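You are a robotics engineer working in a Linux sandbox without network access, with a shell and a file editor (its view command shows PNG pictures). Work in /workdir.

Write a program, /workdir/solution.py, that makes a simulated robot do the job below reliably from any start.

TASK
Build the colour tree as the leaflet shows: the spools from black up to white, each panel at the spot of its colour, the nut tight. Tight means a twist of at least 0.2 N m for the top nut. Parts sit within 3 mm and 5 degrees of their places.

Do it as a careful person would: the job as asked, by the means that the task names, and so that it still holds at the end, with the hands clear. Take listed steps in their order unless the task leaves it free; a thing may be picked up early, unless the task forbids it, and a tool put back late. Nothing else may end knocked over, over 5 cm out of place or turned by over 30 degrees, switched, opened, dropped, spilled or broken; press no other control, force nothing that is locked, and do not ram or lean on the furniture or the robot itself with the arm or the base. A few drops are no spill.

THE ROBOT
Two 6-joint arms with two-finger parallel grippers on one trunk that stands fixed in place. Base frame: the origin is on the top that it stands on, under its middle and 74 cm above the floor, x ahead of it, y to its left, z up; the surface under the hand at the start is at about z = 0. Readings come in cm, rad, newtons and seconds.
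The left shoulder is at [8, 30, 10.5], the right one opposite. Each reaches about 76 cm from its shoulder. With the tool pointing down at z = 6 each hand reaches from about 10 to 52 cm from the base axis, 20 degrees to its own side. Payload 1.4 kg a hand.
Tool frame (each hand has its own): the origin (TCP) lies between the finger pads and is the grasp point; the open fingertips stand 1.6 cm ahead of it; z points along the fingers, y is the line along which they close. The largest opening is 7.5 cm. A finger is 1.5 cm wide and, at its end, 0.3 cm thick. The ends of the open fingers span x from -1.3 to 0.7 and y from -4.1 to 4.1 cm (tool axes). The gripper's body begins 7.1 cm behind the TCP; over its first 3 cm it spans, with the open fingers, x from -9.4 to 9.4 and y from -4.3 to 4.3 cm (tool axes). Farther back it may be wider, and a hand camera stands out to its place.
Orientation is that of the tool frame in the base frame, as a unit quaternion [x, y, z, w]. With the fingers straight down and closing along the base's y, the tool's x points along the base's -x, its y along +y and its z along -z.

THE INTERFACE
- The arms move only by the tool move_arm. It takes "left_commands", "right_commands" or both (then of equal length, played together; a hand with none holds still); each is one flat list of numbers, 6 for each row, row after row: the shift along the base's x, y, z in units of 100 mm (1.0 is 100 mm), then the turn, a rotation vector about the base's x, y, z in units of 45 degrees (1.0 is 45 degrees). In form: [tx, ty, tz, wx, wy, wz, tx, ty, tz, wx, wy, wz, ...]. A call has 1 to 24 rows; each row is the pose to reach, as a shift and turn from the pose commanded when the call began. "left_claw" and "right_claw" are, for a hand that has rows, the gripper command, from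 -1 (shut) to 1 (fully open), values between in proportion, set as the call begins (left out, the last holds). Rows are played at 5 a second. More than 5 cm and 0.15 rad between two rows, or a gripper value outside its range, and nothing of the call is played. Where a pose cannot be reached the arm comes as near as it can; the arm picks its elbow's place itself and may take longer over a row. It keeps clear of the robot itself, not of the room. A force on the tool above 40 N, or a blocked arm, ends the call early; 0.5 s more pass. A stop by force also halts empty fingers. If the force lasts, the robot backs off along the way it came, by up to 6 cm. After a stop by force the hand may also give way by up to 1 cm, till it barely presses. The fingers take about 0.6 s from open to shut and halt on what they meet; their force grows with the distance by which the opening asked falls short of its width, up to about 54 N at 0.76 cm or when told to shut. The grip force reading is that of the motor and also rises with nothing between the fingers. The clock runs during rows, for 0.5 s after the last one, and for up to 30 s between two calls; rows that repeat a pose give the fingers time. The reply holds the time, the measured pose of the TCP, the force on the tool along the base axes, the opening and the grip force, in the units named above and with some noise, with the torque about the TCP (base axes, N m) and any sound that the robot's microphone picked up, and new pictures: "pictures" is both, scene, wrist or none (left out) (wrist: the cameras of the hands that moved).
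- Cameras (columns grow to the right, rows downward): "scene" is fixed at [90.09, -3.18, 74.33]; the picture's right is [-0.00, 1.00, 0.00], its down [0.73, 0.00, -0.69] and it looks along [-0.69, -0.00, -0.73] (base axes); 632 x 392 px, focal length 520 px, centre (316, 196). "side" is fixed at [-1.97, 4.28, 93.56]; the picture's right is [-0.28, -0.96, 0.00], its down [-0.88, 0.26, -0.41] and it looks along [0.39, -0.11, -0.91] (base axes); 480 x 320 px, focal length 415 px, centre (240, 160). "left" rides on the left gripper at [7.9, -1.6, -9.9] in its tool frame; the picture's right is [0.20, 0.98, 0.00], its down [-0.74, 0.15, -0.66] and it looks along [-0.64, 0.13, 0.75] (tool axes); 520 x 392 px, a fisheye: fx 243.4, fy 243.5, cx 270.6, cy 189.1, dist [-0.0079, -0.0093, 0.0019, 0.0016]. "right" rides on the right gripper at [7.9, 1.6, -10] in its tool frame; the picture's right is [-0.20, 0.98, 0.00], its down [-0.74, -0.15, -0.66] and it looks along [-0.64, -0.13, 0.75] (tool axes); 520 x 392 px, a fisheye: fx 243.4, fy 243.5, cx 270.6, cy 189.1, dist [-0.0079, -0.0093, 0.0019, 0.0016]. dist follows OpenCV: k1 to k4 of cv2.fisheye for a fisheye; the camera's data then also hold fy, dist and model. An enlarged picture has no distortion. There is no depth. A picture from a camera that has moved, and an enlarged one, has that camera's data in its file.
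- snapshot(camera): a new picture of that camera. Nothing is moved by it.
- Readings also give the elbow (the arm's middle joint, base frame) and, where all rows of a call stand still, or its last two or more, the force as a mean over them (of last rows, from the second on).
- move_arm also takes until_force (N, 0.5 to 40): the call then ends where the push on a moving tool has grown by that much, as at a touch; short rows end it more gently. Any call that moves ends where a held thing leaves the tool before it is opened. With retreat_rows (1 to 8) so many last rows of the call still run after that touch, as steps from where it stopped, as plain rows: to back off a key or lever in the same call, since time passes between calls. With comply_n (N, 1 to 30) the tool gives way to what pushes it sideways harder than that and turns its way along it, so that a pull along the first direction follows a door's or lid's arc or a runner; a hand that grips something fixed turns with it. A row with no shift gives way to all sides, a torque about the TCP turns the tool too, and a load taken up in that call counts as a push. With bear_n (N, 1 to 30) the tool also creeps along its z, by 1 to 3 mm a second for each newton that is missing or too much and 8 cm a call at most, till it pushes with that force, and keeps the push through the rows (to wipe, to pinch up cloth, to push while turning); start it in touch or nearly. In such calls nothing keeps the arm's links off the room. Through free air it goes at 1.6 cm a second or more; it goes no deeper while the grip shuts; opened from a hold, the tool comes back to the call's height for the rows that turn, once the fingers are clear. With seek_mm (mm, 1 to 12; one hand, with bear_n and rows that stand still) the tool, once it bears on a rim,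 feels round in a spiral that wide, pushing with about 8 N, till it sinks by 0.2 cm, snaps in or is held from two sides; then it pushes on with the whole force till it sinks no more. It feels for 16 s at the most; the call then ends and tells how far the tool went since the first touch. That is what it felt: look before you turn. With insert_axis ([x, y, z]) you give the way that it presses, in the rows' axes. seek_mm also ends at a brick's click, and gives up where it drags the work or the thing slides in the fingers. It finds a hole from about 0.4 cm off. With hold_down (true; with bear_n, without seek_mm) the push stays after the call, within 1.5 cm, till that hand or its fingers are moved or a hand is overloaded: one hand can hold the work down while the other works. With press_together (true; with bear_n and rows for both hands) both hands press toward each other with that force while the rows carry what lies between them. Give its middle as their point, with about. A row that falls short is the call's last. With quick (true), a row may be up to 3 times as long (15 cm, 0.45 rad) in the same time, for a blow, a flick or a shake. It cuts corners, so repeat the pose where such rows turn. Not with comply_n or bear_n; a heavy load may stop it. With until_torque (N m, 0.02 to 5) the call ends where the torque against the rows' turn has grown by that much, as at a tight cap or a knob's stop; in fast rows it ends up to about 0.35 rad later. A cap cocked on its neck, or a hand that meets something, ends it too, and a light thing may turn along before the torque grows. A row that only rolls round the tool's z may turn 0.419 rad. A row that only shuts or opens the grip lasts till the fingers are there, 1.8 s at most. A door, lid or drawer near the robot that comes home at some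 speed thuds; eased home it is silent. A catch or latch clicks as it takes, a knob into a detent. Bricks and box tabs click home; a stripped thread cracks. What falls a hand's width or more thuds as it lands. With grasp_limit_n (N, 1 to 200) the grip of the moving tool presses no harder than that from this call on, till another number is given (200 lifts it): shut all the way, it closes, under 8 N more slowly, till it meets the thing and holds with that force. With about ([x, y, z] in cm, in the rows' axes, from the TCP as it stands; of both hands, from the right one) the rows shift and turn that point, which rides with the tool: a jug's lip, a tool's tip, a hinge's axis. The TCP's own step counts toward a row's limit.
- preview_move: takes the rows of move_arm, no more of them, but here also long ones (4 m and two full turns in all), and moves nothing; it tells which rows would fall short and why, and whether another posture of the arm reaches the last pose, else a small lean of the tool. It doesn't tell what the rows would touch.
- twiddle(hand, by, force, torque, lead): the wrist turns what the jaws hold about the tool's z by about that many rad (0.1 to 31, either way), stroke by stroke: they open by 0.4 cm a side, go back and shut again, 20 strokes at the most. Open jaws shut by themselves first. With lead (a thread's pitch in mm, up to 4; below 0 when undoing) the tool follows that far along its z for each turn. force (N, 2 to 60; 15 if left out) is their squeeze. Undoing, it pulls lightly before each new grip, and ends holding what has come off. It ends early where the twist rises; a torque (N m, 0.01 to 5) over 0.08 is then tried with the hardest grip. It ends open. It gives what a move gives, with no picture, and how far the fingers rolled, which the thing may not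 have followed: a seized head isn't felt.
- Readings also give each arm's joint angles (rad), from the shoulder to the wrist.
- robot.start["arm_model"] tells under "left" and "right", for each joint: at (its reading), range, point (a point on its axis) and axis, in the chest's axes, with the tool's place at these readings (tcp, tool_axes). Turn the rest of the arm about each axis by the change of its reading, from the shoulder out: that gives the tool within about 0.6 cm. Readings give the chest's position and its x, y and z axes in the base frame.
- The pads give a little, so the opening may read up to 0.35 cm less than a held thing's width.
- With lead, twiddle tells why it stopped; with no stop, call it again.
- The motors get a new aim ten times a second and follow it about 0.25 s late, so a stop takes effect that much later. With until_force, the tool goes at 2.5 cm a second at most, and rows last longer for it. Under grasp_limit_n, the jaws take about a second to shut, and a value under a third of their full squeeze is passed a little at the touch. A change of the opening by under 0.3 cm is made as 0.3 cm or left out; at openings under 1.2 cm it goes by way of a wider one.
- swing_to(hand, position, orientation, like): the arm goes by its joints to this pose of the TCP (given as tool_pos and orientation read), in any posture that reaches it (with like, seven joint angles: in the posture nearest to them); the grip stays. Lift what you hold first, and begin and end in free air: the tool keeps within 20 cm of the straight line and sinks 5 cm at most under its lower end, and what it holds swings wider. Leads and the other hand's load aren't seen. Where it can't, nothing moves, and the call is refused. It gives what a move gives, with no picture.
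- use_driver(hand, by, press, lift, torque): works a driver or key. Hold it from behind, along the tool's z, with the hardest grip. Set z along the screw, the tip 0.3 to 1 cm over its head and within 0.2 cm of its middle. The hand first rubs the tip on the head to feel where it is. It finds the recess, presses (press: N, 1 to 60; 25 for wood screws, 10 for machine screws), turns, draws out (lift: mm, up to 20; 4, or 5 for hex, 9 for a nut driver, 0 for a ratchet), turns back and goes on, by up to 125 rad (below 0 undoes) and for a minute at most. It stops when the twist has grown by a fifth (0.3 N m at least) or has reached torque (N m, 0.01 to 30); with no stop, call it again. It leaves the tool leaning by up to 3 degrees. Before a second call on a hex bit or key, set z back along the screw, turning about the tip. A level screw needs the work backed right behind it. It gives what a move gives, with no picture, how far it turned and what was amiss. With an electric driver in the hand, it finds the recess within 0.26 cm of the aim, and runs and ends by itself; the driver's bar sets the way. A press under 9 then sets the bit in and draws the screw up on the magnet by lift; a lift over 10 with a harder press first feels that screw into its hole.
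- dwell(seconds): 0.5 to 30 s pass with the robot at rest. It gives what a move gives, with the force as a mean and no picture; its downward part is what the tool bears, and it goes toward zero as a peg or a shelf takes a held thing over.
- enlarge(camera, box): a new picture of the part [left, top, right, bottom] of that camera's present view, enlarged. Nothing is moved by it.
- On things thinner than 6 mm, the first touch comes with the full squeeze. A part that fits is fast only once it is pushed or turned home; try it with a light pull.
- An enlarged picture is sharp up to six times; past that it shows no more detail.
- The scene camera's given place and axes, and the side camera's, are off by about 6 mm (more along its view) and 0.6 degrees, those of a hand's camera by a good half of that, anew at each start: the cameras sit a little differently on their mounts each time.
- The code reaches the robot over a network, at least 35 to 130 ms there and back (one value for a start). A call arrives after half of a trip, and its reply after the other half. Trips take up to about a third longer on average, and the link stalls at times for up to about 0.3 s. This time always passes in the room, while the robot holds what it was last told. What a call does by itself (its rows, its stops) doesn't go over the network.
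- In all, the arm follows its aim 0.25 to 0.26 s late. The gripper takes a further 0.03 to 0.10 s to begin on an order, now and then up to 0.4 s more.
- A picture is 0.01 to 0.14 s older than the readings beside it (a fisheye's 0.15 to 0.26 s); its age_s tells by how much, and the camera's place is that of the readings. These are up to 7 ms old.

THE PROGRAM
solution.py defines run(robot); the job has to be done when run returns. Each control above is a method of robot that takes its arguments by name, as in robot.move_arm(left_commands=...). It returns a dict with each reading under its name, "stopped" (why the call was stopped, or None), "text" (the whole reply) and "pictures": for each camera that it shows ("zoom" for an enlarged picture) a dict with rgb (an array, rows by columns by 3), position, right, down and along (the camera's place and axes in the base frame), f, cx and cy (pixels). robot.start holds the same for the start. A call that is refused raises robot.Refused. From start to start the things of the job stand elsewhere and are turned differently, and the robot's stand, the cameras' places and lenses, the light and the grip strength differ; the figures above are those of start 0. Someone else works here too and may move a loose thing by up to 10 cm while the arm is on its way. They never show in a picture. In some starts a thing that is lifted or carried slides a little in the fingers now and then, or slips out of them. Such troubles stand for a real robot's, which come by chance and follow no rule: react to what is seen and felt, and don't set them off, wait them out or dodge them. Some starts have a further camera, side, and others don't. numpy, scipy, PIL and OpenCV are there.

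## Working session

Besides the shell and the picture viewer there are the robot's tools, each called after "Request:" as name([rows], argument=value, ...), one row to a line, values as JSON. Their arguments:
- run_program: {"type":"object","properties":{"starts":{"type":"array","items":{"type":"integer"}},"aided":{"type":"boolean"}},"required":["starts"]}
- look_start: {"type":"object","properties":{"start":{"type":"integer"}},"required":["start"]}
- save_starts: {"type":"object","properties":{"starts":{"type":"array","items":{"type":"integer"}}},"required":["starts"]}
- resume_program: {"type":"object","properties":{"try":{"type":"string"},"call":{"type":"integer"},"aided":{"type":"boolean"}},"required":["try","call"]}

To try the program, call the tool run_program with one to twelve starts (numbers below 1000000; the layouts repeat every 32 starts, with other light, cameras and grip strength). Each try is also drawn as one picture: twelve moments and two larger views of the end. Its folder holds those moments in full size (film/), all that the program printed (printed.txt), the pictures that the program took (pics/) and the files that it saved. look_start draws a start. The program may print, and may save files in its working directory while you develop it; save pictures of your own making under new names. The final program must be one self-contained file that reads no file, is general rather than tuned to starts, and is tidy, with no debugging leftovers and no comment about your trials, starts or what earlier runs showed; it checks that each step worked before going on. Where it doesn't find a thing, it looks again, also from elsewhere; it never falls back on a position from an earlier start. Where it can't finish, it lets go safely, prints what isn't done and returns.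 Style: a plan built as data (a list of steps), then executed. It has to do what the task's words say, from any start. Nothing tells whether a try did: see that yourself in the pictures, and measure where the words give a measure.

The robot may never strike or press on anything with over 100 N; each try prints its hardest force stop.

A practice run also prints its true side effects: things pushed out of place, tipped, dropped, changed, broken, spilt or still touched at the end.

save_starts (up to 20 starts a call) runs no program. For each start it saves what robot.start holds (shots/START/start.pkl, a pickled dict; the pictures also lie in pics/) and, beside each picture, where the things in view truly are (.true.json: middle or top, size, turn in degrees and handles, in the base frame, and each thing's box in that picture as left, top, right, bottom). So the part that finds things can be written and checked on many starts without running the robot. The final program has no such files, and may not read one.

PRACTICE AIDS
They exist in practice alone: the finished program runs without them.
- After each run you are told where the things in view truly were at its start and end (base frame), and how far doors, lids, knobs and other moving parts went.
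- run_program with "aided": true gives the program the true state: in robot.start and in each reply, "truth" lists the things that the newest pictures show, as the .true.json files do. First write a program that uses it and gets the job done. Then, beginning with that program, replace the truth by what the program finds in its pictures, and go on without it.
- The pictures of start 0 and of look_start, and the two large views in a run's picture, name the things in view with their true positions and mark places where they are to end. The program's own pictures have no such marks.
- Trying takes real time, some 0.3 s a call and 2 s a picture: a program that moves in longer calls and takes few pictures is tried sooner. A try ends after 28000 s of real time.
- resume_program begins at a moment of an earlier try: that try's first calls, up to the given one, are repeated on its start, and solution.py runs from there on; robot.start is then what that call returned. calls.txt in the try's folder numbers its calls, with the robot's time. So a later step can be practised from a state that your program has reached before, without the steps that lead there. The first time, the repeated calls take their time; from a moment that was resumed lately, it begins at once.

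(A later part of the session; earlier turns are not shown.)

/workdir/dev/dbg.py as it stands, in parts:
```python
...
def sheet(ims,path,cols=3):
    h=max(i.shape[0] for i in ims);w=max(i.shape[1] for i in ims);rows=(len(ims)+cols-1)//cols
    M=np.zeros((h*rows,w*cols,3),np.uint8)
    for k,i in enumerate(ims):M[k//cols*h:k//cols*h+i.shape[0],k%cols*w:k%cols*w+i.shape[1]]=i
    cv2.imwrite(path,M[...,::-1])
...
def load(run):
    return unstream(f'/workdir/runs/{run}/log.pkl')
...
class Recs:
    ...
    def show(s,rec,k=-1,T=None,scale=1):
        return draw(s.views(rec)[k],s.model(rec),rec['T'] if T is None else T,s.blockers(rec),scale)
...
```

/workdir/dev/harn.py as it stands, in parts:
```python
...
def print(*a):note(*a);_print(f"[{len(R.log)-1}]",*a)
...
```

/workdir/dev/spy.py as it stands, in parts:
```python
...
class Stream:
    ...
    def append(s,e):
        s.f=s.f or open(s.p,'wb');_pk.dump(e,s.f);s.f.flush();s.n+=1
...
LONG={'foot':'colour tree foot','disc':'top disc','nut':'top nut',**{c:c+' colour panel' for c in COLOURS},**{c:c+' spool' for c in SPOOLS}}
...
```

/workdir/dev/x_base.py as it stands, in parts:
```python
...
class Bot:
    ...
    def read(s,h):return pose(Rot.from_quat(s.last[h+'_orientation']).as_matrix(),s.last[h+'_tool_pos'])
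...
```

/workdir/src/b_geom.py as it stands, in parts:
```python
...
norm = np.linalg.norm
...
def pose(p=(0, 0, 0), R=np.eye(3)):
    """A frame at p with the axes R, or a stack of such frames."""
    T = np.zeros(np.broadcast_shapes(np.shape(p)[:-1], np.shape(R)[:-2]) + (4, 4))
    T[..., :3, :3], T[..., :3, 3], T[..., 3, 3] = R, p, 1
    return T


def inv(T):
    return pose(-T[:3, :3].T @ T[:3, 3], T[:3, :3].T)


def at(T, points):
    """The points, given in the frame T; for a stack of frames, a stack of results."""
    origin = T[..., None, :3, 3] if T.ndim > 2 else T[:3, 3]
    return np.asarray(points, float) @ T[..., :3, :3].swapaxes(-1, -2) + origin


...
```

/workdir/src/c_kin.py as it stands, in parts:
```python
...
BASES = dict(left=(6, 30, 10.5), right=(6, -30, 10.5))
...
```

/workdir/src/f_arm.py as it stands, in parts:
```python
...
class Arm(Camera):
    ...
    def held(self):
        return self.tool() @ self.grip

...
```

```bash
cd /workdir && cat dev/harn.py dev/spy.py dev/dbg.py dev/lib.py dev/mv.py dev/dry.py; nproc; free -g
```

```text
# ---- dev harness: truth-based survey, state saving, error notes
import os as _os
R=None
QUIET=[]
_print=print
def note(*a):
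    with open('notes.txt','a') as f:_print(f"[{len(R.log)-1}]",*a,file=f)
def print(*a):note(*a);_print(f"[{len(R.log)-1}]",*a)
def terr(sc,name,T,ref=True):
    t=R.truth.get(LONG[name])
    if not t:return ''
    c=at(T,(2,0,6.75) if name in COLOURS else (0,0,HEIGHT[name]/2))
    return f"err{c-np.array(t['centre'])} tilt {lean(T)/DEG:.1f}/{t['tilt']}"+(f" yaw {wrap(heading(T[:3,0])-t['yaw']*DEG)/DEG:.1f}" if name in COLOURS else '')
_fit=fit;FITS=[]
RECS=Stream('fits.pkl')
_model_of=model_of
def model_of(name,*a):
    m=_model_of(name,*a);m.name=name;return m
_tree=Scene.tree
def _tr(self):
    m=_tree(self);m.name='foot';m.parts={n:inv(self.lying['foot'])@self.lying[n] for n in self.built};return m
Scene.tree=_tr
_sits=sits_well
def sits_well(sc,name):
    FITS.clear();ok=None
    try:ok=_sits(sc,name);return ok
    finally:g=gap(inv(sc.place_of(name))@sc.lying[name],np.eye(4));note(' sits',name,ok,fits(),g[3:],(g[:3]/DEG).round(1))
_picture=Camera.picture
def _pic(self,frame=None):
    v=_picture(self,frame);v.tag=len(R.log)-1;return v
Camera.picture=_pic
def fit(views,model,prior,cov,blockers=(),*a,**k):
    f=_fit(views,model,prior,cov,blockers,*a,**k);FITS.append(f"{f.support:.2f}/{f.count}")
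    n=getattr(model,'name',None)
    RECS.append(dict(views=[(v.tag,v.T.copy()) for v in views],name=n,parts=getattr(model,'parts',None),prior=prior,cov=cov,blockers=[(np.float32(b.corners),np.float32(b.planes)) for b in blockers],T=f.T,support=f.support,truth=R.truth.get(LONG.get(n)),call=len(R.log)-1))
    return f
def fits():
    s=' '.join(FITS[-8:]);FITS.clear();return s
_locate=locate
def locate(cam,name,T,own):
    FITS.clear()
    try:N=_locate(cam,name,T,own)
    except Trouble:note('locate failed',name,fits());raise
    note(' loc',cam.name[0],fits(),gap(N,T)[3:].round(1),terr(cam.scene,name,N));return N
_empty=slot_is_empty
def slot_is_empty(arm,T):
    FITS.clear();a=_empty(arm,T);note(' empty',a,fits(),'cant',round(arm.held()[2,1]/DEG,1));return a
_watch=watch
def watch(arm,focus,*a):
    FITS.clear();b=arm.held()
    try:N=_watch(arm,focus,*a)
    except Trouble:note('watch failed',fits());raise
    foot=arm.scene.lying['foot'];ref=slot_pose(foot,arm.load) if arm.load in COLOURS else foot
    rel=inv(ref)@N
    ax=rotvec(rel[:3,:3])/DEG if arm.load in COLOURS else np.array([lean(rel)/DEG])
    note('  w',min(FITS),len(FITS)//2,rel[:3,3],ax.round(1),'Fz',round(arm.scene.readings[arm.name+'_contact_force'][2]));return N
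def audit(sc):
    if LONG['foot'] not in R.truth:return note('found',sorted(set(LONG)-set(sc.lying)),'missing')
    F=true_pose(R.truth[LONG['foot']],'foot');g=gap(sc.lying['foot'],F);A=F@inv(sc.lying['foot']);o=[]
    for n in (*COLOURS,*RADIUS):
        if n in sc.built or sc.holder(n):continue
        if n not in sc.lying:o.append(n[:3]+' MISSING');continue
        if LONG[n] not in R.truth:o.append(n[:3]+' ?');continue
        t=R.truth[LONG[n]];T=A@sc.lying[n];d=norm(at(T,(2,0,6.75) if n in COLOURS else (0,0,HEIGHT[n]/2))-t['centre']);y=wrap(heading(T[:3,0])-t['yaw']*DEG)/DEG
        o.append(f"{n[:3]} {d:.1f}"+(f"/{y:.0f}" if n in COLOURS else ''))
    note('survey foot',g[3:5].round(1),round(g[2]/DEG,1),' '.join(o),'base',[a.errors[15:17].round(1).tolist() for a in sc.arms],'t',round(sc.readings['time']))
_survey=survey
def survey(sc,*a):
    import fcntl
    FITS.clear();lock=open(f'/tmp/lock{_os.getpid()%4}','w');fcntl.flock(lock,fcntl.LOCK_EX)
    try:_survey(sc,*a);audit(sc)
    finally:blurred.cache_clear();_ct.CDLL('libc.so.6').malloc_trim(0);lock.close()
_register=Camera.register
def _reg(self,views):
    f=_register(self,views)
    if not self.scene.built and not any(a.load for a in self.scene.arms):REG.append(f"{self.name[:2]}{FITS[-1]}")
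    return f
REG=[];Camera.register=_reg
PLAN=[s._replace(action=survey) if s.action is _survey else s for s in PLAN]
_carry=carry_out
def carry_out(sc,step):
    k=[s.title for s in PLAN].index(step.title);note('>',step.title)
    if k>1:dump(sc,k)
    return _carry(sc,step)
_regain=regain_footing
def regain_footing(sc,*a):
    note('regain');return _regain(sc,*a)
def resume(r,path,k):
    sc=restore(r,path)
    for i,step in enumerate(PLAN[k:],k):
        if not carry_out(sc,step):return give_up(sc,PLAN[i:])
_run=run
def main(r):_run(r)
import ctypes as _ct
def dump(sc,tag):
    st=dict(sc={k:v for k,v in sc.__dict__.items() if k not in('robot','arms','fixed','readings','fixtures')},cams={c.name:{k:v for k,v in c.__dict__.items() if k not in('scene',)} for c in sc.arms+sc.fixed})
    for c in st['cams'].values():c['lens']=dict(c['lens'].__dict__,rgb=None)
    st['call']=len(R.log)-1;_pk.dump(st,open(f'state_{tag}.pkl','wb'))
def restore(r,path):
    st=_pk.load(open(path,'rb'));sc=Scene.__new__(Scene);sc.__dict__.update(st['sc']);sc.built=set(sc.built);sc.robot,sc.readings=r,r.start;sc.dice=np.random.default_rng(0);sc.fence();sc.arms,sc.fixed=[],[]
    for n,d in st['cams'].items():
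        c=(Arm if n in BASES else Camera).__new__(Arm if n in BASES else Camera);c.__dict__.update(d);c.scene=sc
        c.lens=View.__new__(View);c.lens.__dict__.update(d['lens']);(sc.arms if n in BASES else sc.fixed).append(c)
    return sc
def run(robot):
    global R
    R=Spy(robot)
    try:main(R)
    except Exception:note(_tb.format_exc());_print(_tb.format_exc()[-300:])
    note('cpu',round(_time.process_time()))


# ---- dev only: logs every call for replay
import pickle as _pk, traceback as _tb, time as _time
class Stream:
    def __init__(s,p):s.p=p;s.f=None;s.n=0
    def append(s,e):
        s.f=s.f or open(s.p,'wb');_pk.dump(e,s.f);s.f.flush();s.n+=1
    def __len__(s):return s.n
class Spy:
    def __init__(s,robot):
        s._r=robot;s.start=robot.start;s.Refused=robot.Refused;s.log=Stream('log.pkl');s.log.append(('start',{},robot.start));s.truth={}
        s._see(robot.start)
    def _see(s,r):
        for t in r.get('truth',[]) or []:s.truth[t['name']]=t
    def __getattr__(s,name):
        f=getattr(s._r,name)
        def g(**k):
            try:r=f(**k)
            except s.Refused as e:
                s.log.append((name,k,'REFUSED '+str(e)));raise
            s._see(r)
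            slim={a:b for a,b in r.items() if a!='text' or name!='move_arm' or r.get('stopped') or 'sound' in b or 'seek_mm' in k}
            if r.get('pictures'):slim['pictures']={c:dict(p,rgb=cv2.imencode('.png',np.ascontiguousarray(p['rgb']),[cv2.IMWRITE_PNG_COMPRESSION,1])[1]) for c,p in r['pictures'].items()}
            s.log.append((name,dict(k),slim));return r
        return g
    def save(s):pass
LONG={'foot':'colour tree foot','disc':'top disc','nut':'top nut',**{c:c+' colour panel' for c in COLOURS},**{c:c+' spool' for c in SPOOLS}}
def true_pose(t,name):
    R=rz(t['yaw']*DEG);c=np.array(t['centre'],float)
    if name in COLOURS:return pose(c-R@[2,0,6.75],R)
    return pose([c[0],c[1],t['foot_top_z'][0]],R)
np.set_printoptions(precision=2,suppress=True,linewidth=170)
import pickle,json,glob,time,sys
def draw(view,model,T,blockers=(),scale=1,im=None,col=None):
    if im is None:im=cv2.resize(np.uint8(np.clip(255*(view.rgb/255)**.8,0,255)),None,fx=scale,fy=scale,interpolation=cv2.INTER_CUBIC)
    s=Samples(view,model,T,blockers)
    if len(s.uv):
        o,w=s.candidates(3);m=(w*np.exp(-.5*o**2)).max(1)
        for u,k in zip(s.uv,m):
            cv2.circle(im,tuple(np.int32(((u+.5)*scale-.5)*16)),16,col or ((0,255,0) if k>.5 else (255,255,0) if k>.2 else (255,0,255)),-1,cv2.LINE_AA,4)
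    return im
def sheet(ims,path,cols=3):
    h=max(i.shape[0] for i in ims);w=max(i.shape[1] for i in ims);rows=(len(ims)+cols-1)//cols
    M=np.zeros((h*rows,w*cols,3),np.uint8)
    for k,i in enumerate(ims):M[k//cols*h:k//cols*h+i.shape[0],k%cols*w:k%cols*w+i.shape[1]]=i
    cv2.imwrite(path,M[...,::-1])
np.set_printoptions(precision=2,suppress=True,linewidth=170)

def load(run):
    return unstream(f'/workdir/runs/{run}/log.pkl')
def unstream(p):
    o=[]
    with open(p,'rb') as f:
        try:
            while 1:o.append(pickle.load(f))
        except (EOFError,pickle.UnpicklingError):pass
    return o[0] if isinstance(o[0],list) else o
def pic(p):
    return p if p['rgb'].ndim==3 else dict(p,rgb=cv2.imdecode(p['rgb'],cv2.IMREAD_COLOR))
class Stub:
    def __init__(s,start):s.start=start
def truths(run):
    th={}
    for n,k,r in load(run):
        if isinstance(r,dict):
            for t in r.get('truth') or []:th.setdefault(t['name'],t)
    return {n:true_pose(th[l],n) for n,l in LONG.items() if l in th}
class Replay:
    class Refused(Exception):pass
    class Done(BaseException):pass
    def __init__(s,run,upto=None):
        s.log=[e for e in load(run) if e[0]!='mark'];s.start=s.log[0][2];s.i=0;s.upto=upto or len(s.log)-1
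    def __getattr__(s,name):
        def g(**k):
            if s.i>=s.upto:raise s.Done('end')
            s.i+=1;n,kk,r=s.log[s.i]
            if n!=name or kk.get('camera')!=k.get('camera'):raise s.Done(f'diverged at {s.i}: {n} vs {name}')
            if isinstance(r,str):raise s.Refused(r)
            return dict(r,text=r.get('text',''),pictures={c:pic(p) for c,p in (r.get('pictures') or {}).items()})
        return g
class Recs:
    def __init__(s,d):
        d=d if d[0]=='/' else '/workdir/runs/'+d
        s.log=unstream(d+'/log.pkl');s.r=unstream(d+'/fits.pkl')
    def views(s,rec):
        out=[]
        for tag,T in rec['views']:
            v=View(pic(list(s.log[tag][2]['pictures'].values())[0]));v.T=T.copy();out.append(v)
        return out
    def model(s,rec):return tree_model(rec.get('parts') or {}) if rec['name']=='foot' else model_of(rec['name'])
    def blockers(s,rec):return [Solid(np.float64(c),np.float64(p)) for c,p in rec['blockers']]
    def show(s,rec,k=-1,T=None,scale=1):
        return draw(s.views(rec)[k],s.model(rec),rec['T'] if T is None else T,s.blockers(rec),scale)
def state(run,tag,call=None):
    """scene as dumped, with the readings of the last move up to call"""
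    g={};exec(open('/workdir/dev/harn.py').read().split('def restore')[1].split('def run(')[0].join(['def restore','']),globals())
    log=load(run);rd=[e[2] for e in log[:(call or len(log))+1] if isinstance(e[2],dict) and 'time' in e[2] and 'left_tool_pos' in e[2]][-1]
    return restore(Stub(rd),f'/workdir/runs/{run}/state_{tag}.pkl')
def nearest(arm,q,opening=None,cargo=None):
    sc=arm.scene
    named=[(n,moved(SHAPE[n],T)) for n,T in sc.lying.items()]+[('stand',[s for T in sc.stands.values() for s in moved(STAND,T)]),('fix',FIXTURES),('leaf',sc.fixtures[len(FIXTURES):]),('table',[TABLE]),('other',sc.other(arm).solids())]
    return sorted((round(float(arm.clearance(q[None],s,opening,cargo)[0]),2),n) for n,s in named)[:3]
Stub.preview_move=lambda s,**k:dict(text='')
import glob as _g
for _f in sorted(_g.glob('/workdir/src/*.py'))+['/workdir/dev/spy.py','/workdir/dev/dbg.py']:exec(compile(open(_f).read(),_f,'exec'))
# true moves of things that no hand was near; true final errors
exec(open('/workdir/dev/lib.py').read())
def scan_run(run):
    last={};out=[];rd=None
    with open(f'/workdir/runs/{run}/log.pkl','rb') as f:
      i=-1
      while 1:
        try:n,k,r=pickle.load(f);i+=1
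        except Exception:break
        if not isinstance(r,dict):continue
        if 'left_tool_pos' in r:rd=r
        if n=='move_arm' and 'sound' in r.get('text',''):out.append(f"  [{i}] "+[l for l in r['text'].split('\n') if 'sound' in l][0][:90])
        if r.get('stopped') and 'torque' not in r['stopped']:out.append(f"  [{i}] {r['stopped'][:90]}")
        for t in r.get('truth') or []:
            nm=t['name'];c=np.array(t['centre'])
            if nm=='slotted stand':nm+=str(int(c[1]>last.get(LONG['foot'],[0,[0,0]])[1][1]))
            elif nm not in LONG.values():continue
            if nm in last:
                j,c0,t0=last[nm];d=min(norm(np.array(rd[s+'_tool_pos'])-c) for s in BASES);d0=t0['d']
                held=[s for s in BASES if norm(np.array(rd[s+'_tool_pos'])-c)<11 and rd[s+'_gripper_force']>5]
                if (norm(c-c0)>.6 or abs(t['tilt']-t0['tilt'])>8) and not held and not (t0['held'] and norm(c[:2]-c0[:2])<1 and abs(t['tilt']-t0['tilt'])<8):out.append(f"  [{j}-{i}] {nm} {c0}->{c} yaw {t0['yaw']}->{t['yaw']} tilt {t['tilt']} hand {d0:.0f}->{d:.0f}"+' was held'*bool(t0['held']))
            else:d=min(norm(np.array(rd[s+'_tool_pos'])-c) for s in BASES);held=[]
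            last[nm]=i,c,dict(t,d=d,held=held)
    F=last[LONG['foot']][2];F=true_pose(F,'foot');o=[]
    for n in (*COLOURS,*RADIUS):
        if LONG[n] in last:
            _,c,t=last[LONG[n]];want=at(slot_pose(F,n),(2,0,6.75)) if n in COLOURS else at(F,(0,0,SEAT[n]+HEIGHT[n]/2))
            if norm(c-want)>.2 or t['tilt']>1:o.append(f"{n} {norm(c-want):.2f}/{t['tilt']}")
    print(run,'off:',o if len(o)<4 else len(o));print('\n'.join(out[:14]))
for p in sys.argv[1:]:
    for d in sorted(glob.glob(f'/workdir/runs/{p}*')):scan_run(d.split('/')[-1])
# kinematic dry run of the whole plan on saved layouts; vision is mocked by belief
_n=__name__;__name__='x'
exec(open('/workdir/dev/m14.py').read())
Arm.USUAL=np.zeros(24)
class Fake:
    class Refused(Exception):pass
    def __init__(s,start):s.start=start;s.r={k:v for k,v in start.items() if k!='pictures'};s.r['stopped']=None;s.calls=0;s.sc=None;s.nut=16.1;s.rows=0
    def preview_move(s,**k):return dict(text='')
    def move_arm(s,**k):
        s.calls+=1;s.r=dict(s.r,stopped=None)
        for a in s.sc.arms:
            c=k.get(a.name+'_commands')
            if c is None:continue
            c=np.reshape(c,(-1,6));T0=a.reading();P=[T0]+[nudged(T0,np.r_[r[3:]*45*DEG,r[:3]*10]) for r in c];s.rows+=len(c)
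            for A,B in zip(P,P[1:]):
                g=gap(B,A);assert norm(g[3:])<5 and norm(g[:3])<.15,g
            s.r[a.name+'_tool_pos']=P[-1][:3,3].tolist();s.r[a.name+'_orientation']=Rotation.from_matrix(P[-1][:3,:3]).as_quat().tolist()
            cl=k.get(a.name+'_claw')
            if cl is not None:
                w=(cl+1)/2*7.5
                if w<.1:
                    th={**s.sc.lying,**{b.load:b.held() for b in s.sc.arms if b.load}}
                    n=min((n for n in th if n!='foot'),key=lambda n:clearance(P[-1][None,:3,3],0,moved(SHAPE[n],th[n]),20)-(n=='nut')*.3);w=thickness(n)-.1
                s.r[a.name+'_gripper_width']=w
            if 'until_torque' in k:
                s.nut=max(SEAT['nut'],s.nut-.1)
                if s.nut==SEAT['nut']:s.r['stopped']='stopped by torque'
        return s.r
def locate(cam,name,T,own):return T
def measure(name,T,cov,focus,cams,*a):
    if name=='nut' and 'nut' in cams[0].scene.built:return shifted(T,(cams[0].scene.robot.nut-T[2,3])*Z)
    return T
def slot_is_empty(*a):return True
def survey(sc,*a):
    for a in sc.arms:a.park()
def dry(s):
    sc=world(s);r=sc.robot=Fake(sc.robot.start);r.sc=sc;t=time.time()
    for a in sc.arms:a.errors=np.zeros(24)
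    raise_hands(sc);survey(sc);o=[]
    for st in PLAN[2:]:
        if st.part and st.part not in sc.lying and st.part not in COLOURS:o.append(st.part+'?');continue
        c=r.calls
        try:st.action(sc,*[st.part]*bool(st.part));o.append(f"{(st.part or st.title)[:3]} {r.calls-c}")
        except (Trouble,KeyError) as e:
            o.append(f"[{st.part} FAIL {e} {_tb.extract_tb(e.__traceback__)[2:4] and [f.name for f in _tb.extract_tb(e.__traceback__)[2:5]]}]");sc.lying.pop(st.part,None)
            for a in sc.arms:a.load=None;a.withdraw()
    print(s,' '.join(o),'rows',r.rows,'cpu',round(time.time()-t),flush=True)
if _n=='__main__':
    for s in sys.argv[1:]:dry(int(s))
2
               total        used        free      shared  buff/cache   available
Mem:               3           0           0           0           2           3
Swap:              0           0           0
```

```bash
cd /workdir && for s in 36; do ls runs/034_start$s; cat runs/034_start$s/printed.txt | tail -40; done; grep -n "" runs/034_start36/notes.txt | sed -n 1,20p; wc runs/034_start36/notes.txt
```

```text
calls.txt
film
film.png
fits.pkl
log.pkl
notes.txt
pics
printed.txt
solution.py
state_10.pkl
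state_11.pkl
state_2.pkl
state_3.pkl
state_4.pkl
state_5.pkl
state_6.pkl
state_7.pkl
state_8.pkl
state_9.pkl
[916] Trouble with "put the blue panel in its slot": the left hand does not follow
[1056] Trouble with "put the blue panel in its slot": it does not come to rest over its place
[1153] Trouble with "put the blue panel in its slot": no hand gets it to its slot
[1430] Trouble with "put the blue panel in its slot": it does not go in
[1443] Trouble with "put the blue panel in its slot": the blue part is not where it was
[1455] Not done: put the blue panel in its slot; put the green panel in its slot; put the disc on the rod; start the nut on its thread; tighten the nut; see that the red panel still stands upright; see that the orange panel still stands upright; see that the yellow panel still stands upright; see that the green panel still stands upright; see that the blue panel still stands upright; see that the purple panel still stands upright; clear the hands
1:[0] > raise the hands
2:[2] > find the parts
3:[84] survey foot [-0.3 -0.3] -0.1 red 0.1/0 ora 0.3/0 yel 0.2/0 gre 0.3/0 blu 0.2/-1 pur 0.5/-0 bla 0.1 dar 0.1 mid 0.1 lig 0.2 whi 0.1 dis 0.2 nut 0.5 base [[-0.7, -0.3], [-0.2, -0.2]] t 108
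4:[84] > put the black spool on the rod
5:[90]  loc l 0.69/194 [ 0.2  0.1 -0.1] err[-0.29 -0.22 -0.15] tilt 0.1/0
6:[97]  loc l 0.61/182 [-0.1 -0.2  0. ] err[-0.35 -0.23 -0.07] tilt 0.2/0
7:[108]   w 0.62/295 3 [ 0.02  0.16 18.35] [0.8] Fz -1
8:[120]   w 0.61/322 3 [ 0.23 -0.1  16.79] [0.7] Fz 1
9:[131]   w 0.60/331 3 [-0.   -0.02 16.66] [0.7] Fz 1
10:[142]   w 0.55/362 3 [-0.04 -0.02 15.55] [0.8] Fz 2
11:[159]  sits black True 0.78/673 0.64/376 0.92/571 0.83/294 0.93/743 0.76/300 [-0.05 -0.02  0.  ] [ 0.1 -0.1 -0. ]
12:[159] > put the dark grey spool on the rod
13:[164]  loc l 0.68/198 [ 0.  -0.1  0. ] err[-0.35 -0.34  0.04] tilt 0.1/0
14:[170]  loc l 0.56/178 [0.1 0.  0. ] err[-0.31 -0.25  0.06] tilt 0.4/0
15:[181]   w 0.59/81 3 [-0.1   0.03 18.15] [0.4] Fz -1
16:[190]   w 0.65/334 2 [ 0.23 -0.27 16.73] [1.2] Fz 1
17:[198]   w 0.64/331 2 [-0.02 -0.03 16.71] [1.] Fz 2
18:[206]   w 0.66/356 2 [-0.04 -0.02 15.57] [1.2] Fz 1
19:[223]  sits dark grey True 0.76/795 0.66/368 0.92/609 0.66/105 0.87/921 0.69/285 [ 0.    0.06 -0.  ] [ 0.1 -0.1  0. ]
20:[223] > put the middle grey spool on the rod
  176  2321 12323 runs/034_start36/notes.txt
```

```bash
cd /workdir && sed -n 85,176p runs/034_start36/notes.txt | cut -c1-200; python3 dev/mv.py 034_start36
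```

```text
[711]   w 0.58/416 2 [1.9  0.09 2.57] [ 0.7 -0.8  0.7] Fz 1
[721]   w 0.67/334 2 [-0.    0.19  2.37] [-0.1  0.3 -0.4] Fz 1
[730]   w 0.67/327 2 [-0.09  0.05  1.87] [-0.1  0.3 -0.3] Fz 1
[739]   w 0.66/341 2 [-0.04  0.12  1.8 ] [ 0.2  0.2 -0.3] Fz 1
[748]   w 0.67/325 2 [-0.04  0.05  1.87] [ 0.2  0.2 -0.3] Fz 1
[757]   w 0.64/705 2 [-0.07  0.04  0.99] [ 0.1  0.2 -0.1] Fz 1
[773]  sits red True 0.78/734 0.63/484 0.70/1145 0.77/284 0.77/1255 0.73/225 [-0.06  0.01 -0.  ] [ 1.2 -0.1  0. ]
[773] > put the purple panel in its slot
[780]  loc l 0.89/138 [-0.4 -0.1 -0.2] err[-0.39  0.18 -0.39] tilt 2.2/2 yaw 6.6
[784]  empty True  cant 0.5
[786]  loc l 0.91/148 [0.3 0.1 0.4] err[-0.19 -0.21  0.11] tilt 0.8/1 yaw -0.1
[788]  loc l 0.89/144 [-0. -0.  0.] err[-0.19 -0.21  0.12] tilt 0.6/1 yaw -0.1
[792]  loc l 0.83/144 [-0.   0.1  0. ] err[-0.56 -0.3   0.08] tilt 38.2/38 yaw 0.1
[796]  loc r 0.61/166 [ 0.2 -0.1  0.1] err[-0.36 -0.42  0.17] tilt 38.2/38 yaw 0.4
[806]  loc r 0.65/28 [-0.   0.1 -0. ] err[-0.23 -0.36  0.23] tilt 37.6/38 yaw -0.8
[808]  loc r 0.74/28 [-0.  0.  0.] err[-0.24 -0.33  0.23] tilt 37.7/38 yaw -1.2
[812]  loc r 0.75/28 [-0.  -0.   0.1] err[-0.33 -0.16  0.06] tilt 91.7/92 yaw 0.2
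[815]  loc l 0.69/224 [-0.2 -0.2 -0.2] err[-0.45 -0.42 -0.14] tilt 91.1/92 yaw 1.6
[824]  loc l 0.81/136 [-0.   0.2  0.2] err[-0.43 -0.19 -0.04] tilt 92.0/92 yaw -1.1
[841]   w 0.49/30 4 [ 1.38 -0.27  2.94] [-0.7  0.5 -0.1] Fz 0
[854]   w 0.52/349 3 [0.23 0.15 2.18] [-0.   0.1 -0.3] Fz 1
[866]   w 0.50/365 3 [0.04 0.01 1.86] [-0.   0.1 -0.3] Fz 1
[878]   w 0.46/339 3 [0.04 0.02 0.94] [ 0.1 -0.2 -0.3] Fz 2
[898]  sits purple True 0.58/1285 0.56/349 0.64/1128 0.52/404 0.79/1152 0.59/147 0.71/1365 0.65/279 [0.   0.02 0.  ] [ 0.3 -0.1  1.1]
[898] > put the blue panel in its slot
[904]  loc l 0.69/122 [ 0.8  0.5 -0. ] err[-1.92 -0.03 -0.28] tilt 0.6/6 yaw 5.0
[912]  empty False 0.38/28 0.46/22 0.44/22 cant -0.2
[916] Trouble with "put the blue panel in its slot": the left hand does not follow
[916] regain
[935]   w 0.13/331 4 [0.67 0.07 3.59] [ 1.9  7.4 -0.6] Fz -1
[951]   w 0.50/1004 4 [-0.26  0.39  2.69] [-0.7 12.9 -0.7] Fz 1
[966]   w 0.00/0 4 [ 0.36 -0.13  2.18] [-0.3 -0.8  0.3] Fz 1
[981]   w 0.00/0 4 [ 0.68 -0.19  2.1 ] [-0.8 -2.   0.6] Fz 6
[996]   w 0.00/0 4 [ 0.58 -0.09  1.78] [-0.3 -1.   0.7] Fz 5
[1011]   w 0.00/0 4 [ 0.62 -0.19  2.03] [-0.7 -1.8  0.3] Fz 8
[1026]   w 0.00/0 4 [ 0.78 -0.31  2.3 ] [-1.5 -3.1  0.5] Fz 9
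[1041]   w 0.00/0 4 [0.38 0.02 1.81] [ 0.2 -0.5  0.8] Fz 10
[1056]   w 0.00/0 4 [ 0.44 -0.03  2.07] [ 0.2 -1.2  0.3] Fz 11
[1056] Trouble with "put the blue panel in its slot": it does not come to rest over its place
[1056] regain
[1060] locate failed blue 0.37/80
[1064]  loc l 0.88/128 [-0.1 -0.1  0. ] err[-0.05  0.16  0.21] tilt 78.3/78 yaw -0.1
[1068]  loc r 0.45/168 [ 0.1 -0.4 -0.1] err[ 0.08 -0.21  0.03] tilt 78.6/78 yaw -0.4
[1079]  loc r 0.46/186 [-0.1  0.  -0. ] err[-0.09 -0.28  0.07] tilt 78.7/78 yaw -0.3
[1081]  loc r 0.44/186 [ 0. -0. -0.] err[-0.09 -0.29  0.07] tilt 78.7/78 yaw -0.3
[1086]  loc r 0.44/178 [-0.1  0.1 -0. ] err[-0.31 -0.12  0.1 ] tilt 87.3/88 yaw 0.4
[1089]  loc l 0.43/210 [ 0.  -0.1  0.1] err[-0.04 -0.39  0.15] tilt 87.6/88 yaw -1.6
[1099]  loc l 0.55/144 [0.  0.2 0. ] err[-0.   -0.18  0.17] tilt 87.9/88 yaw -1.3
[1101]  loc l 0.57/144 [-0.  0.  0.] err[-0.01 -0.17  0.17] tilt 87.9/88 yaw -1.2
[1105]  loc l 0.51/136 [-0.1 -0.3  0.1] err[-0.3  -0.08  0.22] tilt 34.0/35 yaw -0.5
[1108]  loc r 0.57/188 [-0.   0.1 -0.2] err[-0.3  -0.03  0.07] tilt 34.3/35 yaw -0.4
[1117]  loc r 0.42/222 [ 0.  -0.3  0. ] err[-0.15 -0.41  0.13] tilt 34.5/35 yaw -0.2
[1119]  loc r 0.42/222 [-0. -0.  0.] err[-0.15 -0.43  0.14] tilt 34.6/35 yaw -0.1
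[1123]  loc r 0.78/222 [-0.2 -0.1 -0. ] err[-0.19 -0.53  0.13] tilt 84.4/84 yaw -0.5
[1126]  loc l 0.43/200 [0.  0.4 0. ] err[-0.22 -0.1   0.24] tilt 84.1/84 yaw -1.1
[1135]  loc l 0.47/182 [ 0.1 -0.1  0.1] err[-0.16 -0.25  0.19] tilt 84.4/85 yaw -0.8
[1137]  loc l 0.47/182 [ 0. -0.  0.] err[-0.16 -0.26  0.19] tilt 84.4/85 yaw -0.8
[1141]  loc l 0.49/182 [ 0. -0. -0.] err[-0.19 -0.25  0.21] tilt 84.8/85 yaw -0.6
[1144]  loc r 0.63/192 [-0.2  0.1  0.1] err[-0.34 -0.15  0.17] tilt 85.3/85 yaw 0.4
[1153]  loc r 0.76/220 [ 0.1 -0.3  0.1] err[-0.23 -0.42  0.11] tilt 85.7/86 yaw 0.1
[1153] Trouble with "put the blue panel in its slot": no hand gets it to its slot
[1153] regain
[1168]   w 0.42/736 2 [1.78 0.44 3.13] [ 1.  -0.7  0.5] Fz 0
[1181]   w 0.40/433 3 [-0.34  0.48  1.72] [ 0.5  0.5 -0.7] Fz 2
[1193]   w 0.19/447 2 [-0.21 -0.58  1.74] [ 0.4  1.1 -1.4] Fz 1
[1205]   w 0.18/449 2 [-0.06 -0.42  1.77] [-0.  -0.1 -1.2] Fz 0
[1217]   w 0.19/443 3 [ 0.02 -0.03  1.87] [ 0.8 -0.3 -1.2] Fz 2
[1229]   w 0.21/444 3 [0.01 0.   1.57] [ 1.1 -0.8 -1.7] Fz 8
[1243]   w 0.25/423 3 [-0.34  0.45  1.71] [ 1.5  0.6 -1.6] Fz 2
[1255]   w 0.14/456 2 [-0.14 -0.15  1.77] [-0.4  0.5  0.3] Fz 2
[1267]   w 0.14/452 2 [0.08 0.01 1.91] [-0.2  0.3 -0. ] Fz 1
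[1279]   w 0.14/453 2 [-0.04 -0.04  1.82] [-0.6  0.5  0.2] Fz 2
[1291]   w 0.15/445 2 [ 0.07 -0.06  1.53] [-0.8 -0.1  0.1] Fz 7
[1305]   w 0.16/423 2 [-0.4  -0.02  1.6 ] [-0.6  0.9 -0.1] Fz 2
[1317]   w 0.20/439 2 [-0.06 -0.02  1.91] [-0.5  0.9 -0.4] Fz 2
[1329]   w 0.20/439 2 [-0.01 -0.02  1.86] [-0.2  1.  -0.3] Fz 2
[1341]   w 0.16/451 2 [-0.05 -0.09  1.56] [-0.6  0.6  0. ] Fz 6
[1355]   w 0.15/418 2 [-0.4   0.07  1.63] [-0.1  1.1  0.1] Fz 1
[1367]   w 0.14/442 2 [-0.03 -0.03  1.83] [-0.1  1.2  0.1] Fz 2
[1379]   w 0.15/445 2 [-0.03 -0.08  1.55] [-0.4  0.7  0.4] Fz 6
[1393]   w 0.21/408 2 [-0.38 -0.01  1.62] [-0.2  0.6 -0.3] Fz 2
[1405]   w 0.19/439 2 [-0.07 -0.09  1.84] [-0.4  0.8 -0.6] Fz 1
[1417]   w 0.19/440 2 [-0.01 -0.06  1.83] [-0.2  0.7 -1. ] Fz 2
[1429]   w 0.16/444 2 [ 0.08 -0.16  1.54] [-0.4  0.2 -0.6] Fz 6
[1430] Trouble with "put the blue panel in its slot": it does not go in
[1430] regain
[1434]  loc r 0.47/80 [ 0.  -0.7  0. ] err[ 0.29 -0.87 -0.21] tilt 4.0/2 yaw -6.4
[1439]  loc r 0.43/226 [ 1.8  0.2 -0.7] err[ 0.35 -0.4  -0.52] tilt 81.0/83 yaw -5.7
[1443] locate failed blue 0.25/224
[1443] Trouble with "put the blue panel in its slot": the blue part is not where it was
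[1455] Not done: put the blue panel in its slot; put the green panel in its slot; put the disc on the rod; start the nut on its thread; tighten the nut; see that the red panel still stands upright; se
[1455] cpu 204
034_start36 off: 5
  [782-783] blue colour panel [42.6 26.4  7.4]->[45.  26.8  7.5] yaw -6.0->2.0 tilt 6 hand 13->13
  [917-918] slotted stand1 [42.6 33.3  1.1]->[37.5 26.1  1.1] yaw 9.0->41.0 tilt 0 hand 11->16 was held
  [1452-1453] blue colour panel [16.1 16.4  6.8]->[19.1 29.3  3. ] yaw 77.0->-102.0 tilt 122 hand 7->17 was held
```

View /workdir/runs/034_start36/film.png

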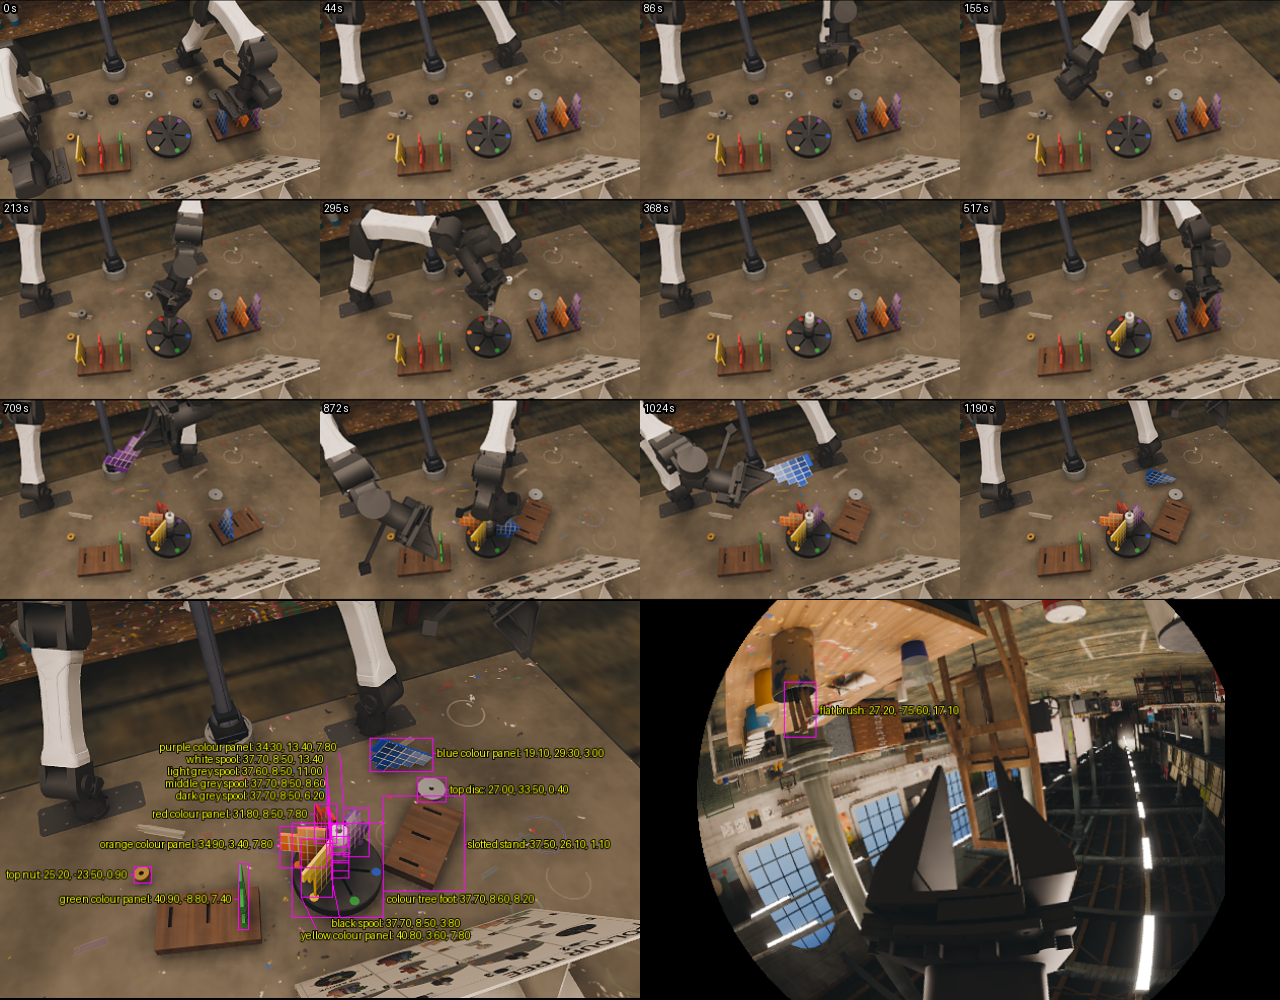

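```bash
cd /workdir && export OMP_NUM_THREADS=1 OPENBLAS_NUM_THREADS=1 && cat > dev/m26.py <<'E'
exec(open('/workdir/dev/lib.py').read())
R=Recs(sys.argv[1]);ims=[]
for c in map(int,sys.argv[2:]):
    for rec in R.r:
        if rec['call']==c:
            print(c,rec['name'],round(rec['support'],2),len(rec['views']),rec['truth'] and {k:rec['truth'][k] for k in('centre','yaw','tilt')})
            for k in range(len(rec['views'])):ims.append(cv2.resize(R.show(rec,k),(520,392)))
sheet(ims,'/tmp/a.png',2 if len(ims)<5 else 3)
E
python3 dev/m26.py 034_start36 780 904
```

```text
780 purple 0.89 2 {'centre': [43.8, 38.7, 7.4], 'yaw': -6.0, 'tilt': 2}
904 blue 0.69 2 {'centre': [45.0, 26.9, 7.5], 'yaw': 2.0, 'tilt': 6}
```

View /tmp/a.png

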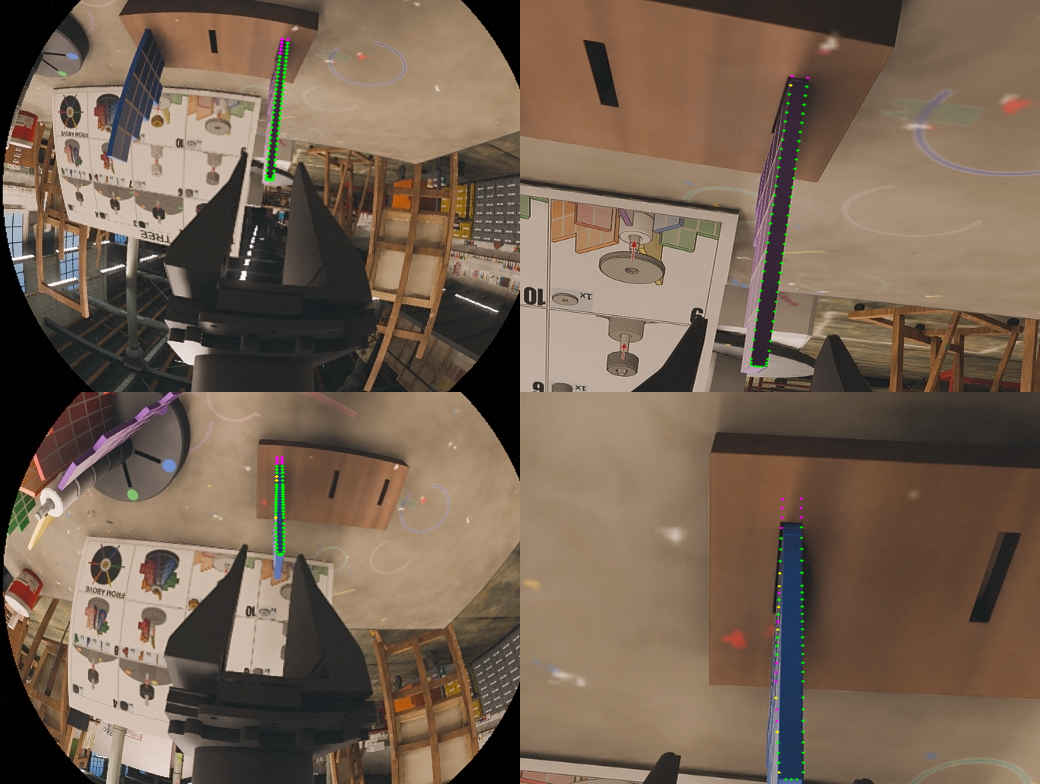

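```bash
cd /workdir && export OMP_NUM_THREADS=1 OPENBLAS_NUM_THREADS=1 && cat > dev/m27.py <<'E'
# slides of held parts against the tool reading
exec(open('/workdir/dev/lib.py').read())
for d in sorted(sum((glob.glob(f'/workdir/runs/{p}*') for p in sys.argv[1:]),[])):
    rd=None;held={};out=[]
    with open(d+'/log.pkl','rb') as f:
      i=-1
      while 1:
        try:n,k,r=pickle.load(f);i+=1
        except Exception:break
        if not isinstance(r,dict):continue
        if 'left_tool_pos' in r:
            rd=r
            for s in BASES:
                if rd[s+'_gripper_force']<5:held.pop(s,None)
        for t in r.get('truth') or []:
            if t['name'] not in LONG.values() or 'foot' in t['name']:continue
            for s in BASES:
                T=pose(rd[s+'_tool_pos'],Rotation.from_quat(rd[s+'_orientation']).as_matrix());c=at(inv(T),t['centre'])
                if rd[s+'_gripper_force']>5 and abs(c[1])<1.2 and norm(c)<(8 if 'panel' in t['name'] else 2):
                    if s in held and held[s][0]==t['name'] and norm(c-held[s][1])>.45:out.append(f"[{held[s][2]}-{i}] {t['name'][:6]} {(c-held[s][1]).round(1)}")
                    held[s]=t['name'],c,i
    print(d.split('/')[-1],len(out),' '.join(out[:8]))
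E
python3 dev/m27.py 032 034; for s in 32 34; do tail -32 runs/034_start$s/notes.txt | cut -c1-190; done
```

```text
032_start33 31 [96-97] black  [-0.5 -0.2 -0.2] [278-279] light  [-0.4  0.4  0.2] [645-646] red co [ 1.   0.5 -0.2] [664-665] red co [0.6 0.5 0.2] [798-799] purple [ 0.  -0.7  0.1] [906-907] blue c [ 0.6 -1.   0.1] [923-924] blue c [-0.2 -0.3  0.3] [1011-1012] green  [-0.3  0.5  0. ]
032_start35 3 [161-162] dark g [0.5 0.9 0.2] [219-220] middle [ 0.3 -0.5  0.2] [278-279] light  [-0.6 -0.   0.4]
032_start46 10 [534-535] yellow [ 0.9  0.1 -0.3] [719-720] orange [-1.4  1.   0.2] [752-753] orange [ 0.6 -0.3 -0.5] [843-844] red co [-0.6 -1.   0.4] [951-952] purple [ 1.   0.3 -0. ] [1081-1082] blue c [ 0.8 -0.6  0. ] [1097-1098] blue c [ 0.2 -1.8  0.6] [1192-1193] green  [ 0.2  0.8 -0.4]
034_start32 28 [95-96] black  [-0.5  0.5 -0.1] [138-139] dark g [-0.1  0.5 -0.4] [226-227] light  [-0.4  0.5 -0.2] [268-269] white  [-0.3  0.6 -0.6] [312-313] yellow [-0.3 -0.1  0.3] [451-453] orange [ 1.3 -0.9  0.1] [677-678] purple [ 1.5 -0.2 -1.5] [712-713] purple [ 4.6  1.2 -0.6]
034_start34 36 [94-95] black  [-0.7  0.1 -0.1] [144-145] dark g [-0.1 -0.5 -0.2] [246-247] light  [ 0.8 -0.2  0.2] [354-355] yellow [ 0.  -0.2  0.6] [371-372] yellow [ 0.   0.4 -0.3] [521-522] orange [-0.6  0.6  0.8] [540-541] orange [0.9 0.8 0.2] [559-560] orange [ 0.7 -0.7 -1. ]
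034_start35 14 [218-219] middle [ 0.2 -0.6  0.1] [277-278] light  [-0.5 -0.2  0.3] [330-331] white  [-0.6  0.3  0.2] [402-403] yellow [-0.1 -0.5  0.2] [537-538] orange [0.6 1.3 0.1] [704-705] red co [1.1 0.3 0.2] [724-725] red co [-0.5  1.2  0.3] [742-743] red co [ 1.1  0.3 -0.7]
034_start36 24 [97-98] black  [-0.4 -0.4 -0.4] [236-237] middle [-0.2 -0.2 -0.6] [305-306] light  [-0.3  0.5 -0.1] [428-429] yellow [-0.1  0.3  0.5] [448-449] yellow [-0.  -1.1  0.2] [570-571] orange [-0.5 -0.3  0.1] [586-587] orange [ 0.1 -0.4 -0.2] [683-684] red co [-0.8  0.1  0.4]
034_start37 6 [340-341] yellow [-0.5  0.2  0.2] [471-472] orange [ 1.2 -0.9 -0.7] [580-581] red co [-0.7  0.1  0.3] [715-716] purple [-0.7 -0.1  0. ] [1159-1160] green  [ 0.2 -0.3  0.6] [1340-1343] top nu [-0.3  0.1 -0.5]
034_start38 0 
034_start39 0 
034_start41 0 
034_start42 42 [192-193] dark g [-0.7 -0.2  0.4] [291-292] light  [-0.4 -0.2 -0.4] [337-338] white  [ 0.   0.7 -0.9] [389-390] yellow [-0.8  0.1 -0.3] [407-408] yellow [ 0.4 -0.4 -0.4] [524-525] orange [ 1.5  0.3 -0.2] [541-542] orange [-0.7  0.1  0.4] [542-543] orange [ 0.4 -0.2  0.3]
034_start43 34 [96-97] black  [-0.3  0.7 -0.3] [521-522] orange [ 0.1  0.4 -0.1] [604-605] red co [ 0.3 -0.2  0.6] [623-624] red co [-0.7  0.8  0.3] [726-727] purple [-0.6  0.4 -0. ] [896-897] blue c [-0.7  0.4  0. ] [916-917] blue c [0.6 0.1 0.2] [935-936] blue c [ 0.7 -0.  -0.3]
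[1059]  sits green True 0.68/1485 0.64/508 0.65/1563 0.68/135 [-0.04  0.06 -0.01] [ 0.2  0.1 -0.5]
[1059] > put the disc on the rod
[1065]  loc r 0.72/236 [ 0.6 -0.7 -0.2] err[ 0.05 -0.39 -0.16] tilt 0.3/0
[1072]  loc r 0.68/208 [-0.1  0.1 -0. ] err[ 0.01 -0.19 -0.03] tilt 0.1/0
[1077]   w 0.64/957 1 [ 0.14  0.02 18.34] [0.4] Fz -1
[1083]   w 0.63/983 1 [ 0.09  0.35 16.67] [0.9] Fz 1
[1088]   w 0.67/966 1 [-0.08  0.1  16.63] [0.8] Fz 1
[1093]   w 0.60/887 1 [-0.06  0.02 15.54] [0.9] Fz 1
[1100]  sits disc True 0.60/977 0.70/424 [ 0.02 -0.04 -0.06] [ 0.1 -0.1 -0. ]
[1100] > start the nut on its thread
[1106]  loc r 0.73/174 [0.1 0.5 0.1] err[0.2  0.01 0.05] tilt 0.1/0
[1112]  loc r 0.61/172 [-0.2  0.1  0. ] err[ 0.26 -0.05  0.17] tilt 0.1/0
[1117]   w 0.65/290 1 [ 0.04 -0.22 18.27] [0.7] Fz -2
[1123]   w 0.62/344 1 [ 0.13  0.21 16.54] [0.8] Fz 1
[1128]   w 0.62/344 1 [-0.03  0.06 16.67] [0.8] Fz 0
[1133]   w 0.61/344 1 [-0.02  0.04 16.14] [0.3] Fz -1
[1136] > tighten the nut
[1167] Trouble with "tighten the nut": no camera sees it together with the foot
[1167] regain
[1248] survey foot [ 0.1 -0.1] 0.8  base [[2.6, -0.1], [0.3, -0.1]] t 1337
[1279] Trouble with "tighten the nut": no camera sees it together with the foot
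[1279] regain
[1364] survey foot [ 0.1 -0.1] 0.8  base [[2.7, -0.0], [0.3, -0.1]] t 1512
[1395] Trouble with "tighten the nut": no camera sees it together with the foot
[1395] regain
[1478] survey foot [ 0.1 -0.1] 0.8  base [[2.7, -0.0], [0.4, -0.1]] t 1681
[1511] Trouble with "tighten the nut": no camera sees it together with the foot
[1511] regain
[1594] survey foot [ 0.1 -0.1] 0.8  base [[2.7, -0.0], [0.4, -0.2]] t 1852
[1626] Trouble with "tighten the nut": no camera sees it together with the foot
[1627] Not done: tighten the nut; see that the red panel still stands upright; see that the orange panel still stands upright; see that the yellow panel still stands upright; see that the gr
[1627] cpu 221
[1864]   w 0.63/330 2 [-0.03  0.13 16.61] [0.7] Fz 1
[1872]   w 0.63/332 2 [-0.06  0.02 16.66] [0.7] Fz 0
[1877]   w 0.66/332 1 [-0.02  0.04 16.17] [0.3] Fz 5
[1880] > tighten the nut
[2037] > see that the red panel still stands upright
[2045]  sits red True 0.52/1082 0.66/536 0.48/1186 0.51/135 [-0.01 -0.03 -0.02] [-0.   0.9 -0.3]
[2045] > see that the orange panel still stands upright
[2055]  sits orange True 0.58/1308 0.75/464 0.54/1194 0.46/228 0.70/1604 0.68/324 [-0.01 -0.05 -0.04] [ 0.1 -0.   0.2]
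[2055] > see that the yellow panel still stands upright
[2068]  sits yellow True 0.60/1152 0.73/608 0.54/1362 0.60/216 0.70/1511 0.84/402 [-0.05 -0.01  0.01] [-0.   0.  -1.3]
[2068] > see that the green panel still stands upright
[2078]  sits green True 0.63/1586 0.71/440 0.56/1234 0.61/201 0.71/1477 0.80/435 [-0.1   0.04 -0.03] [0.  0.  0.6]
[2078] > see that the blue panel still stands upright
[2090]  sits blue True 0.62/1296 0.56/596 0.55/1327 0.51/201 0.75/1541 0.50/333 [ 0.01  0.1  -0.02] [ 0.4 -0.4  0.1]
[2090] > see that the purple panel still stands upright
[2096]  sits purple None 0.62/1210 0.47/568 [ 0.04  0.09 -0.03] [ 0.5 -0.1  0.4]
[2096] Trouble with "see that the purple panel still stands upright": no camera sees it together with the foot
[2096] regain
[2224] survey foot [-0.2 -0.2] -0.2 pur MISSING base [[-0.0, -0.6], [-0.3, -0.3]] t 2028
[2224] Trouble with "see that the purple panel still stands upright": it is not to be found
[2224] regain
[2359] survey foot [-0.2 -0.2] -0.2 pur MISSING base [[0.0, -0.6], [-0.3, -0.3]] t 2238
[2359] Trouble with "see that the purple panel still stands upright": it is not to be found
[2359] regain
[2440] survey foot [-0.2 -0.2] -0.2 pur 0.5/1 base [[0.0, -0.7], [-0.3, -0.3]] t 2340
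[2449]  sits purple None 0.56/1391 0.49/572 0.53/1369 0.23/234 [ 0.23 -0.19 -0.45] [-0.1 -0.1  0.3]
[2449] Trouble with "see that the purple panel still stands upright": no camera sees it together with the foot
[2449] regain
[2582] survey foot [-0.2 -0.2] -0.2 pur MISSING base [[0.0, -0.6], [-0.3, -0.3]] t 2569
[2582] Trouble with "see that the purple panel still stands upright": it is not to be found
[2582] Not done: see that the purple panel still stands upright; clear the hands
[2582] cpu 410
```

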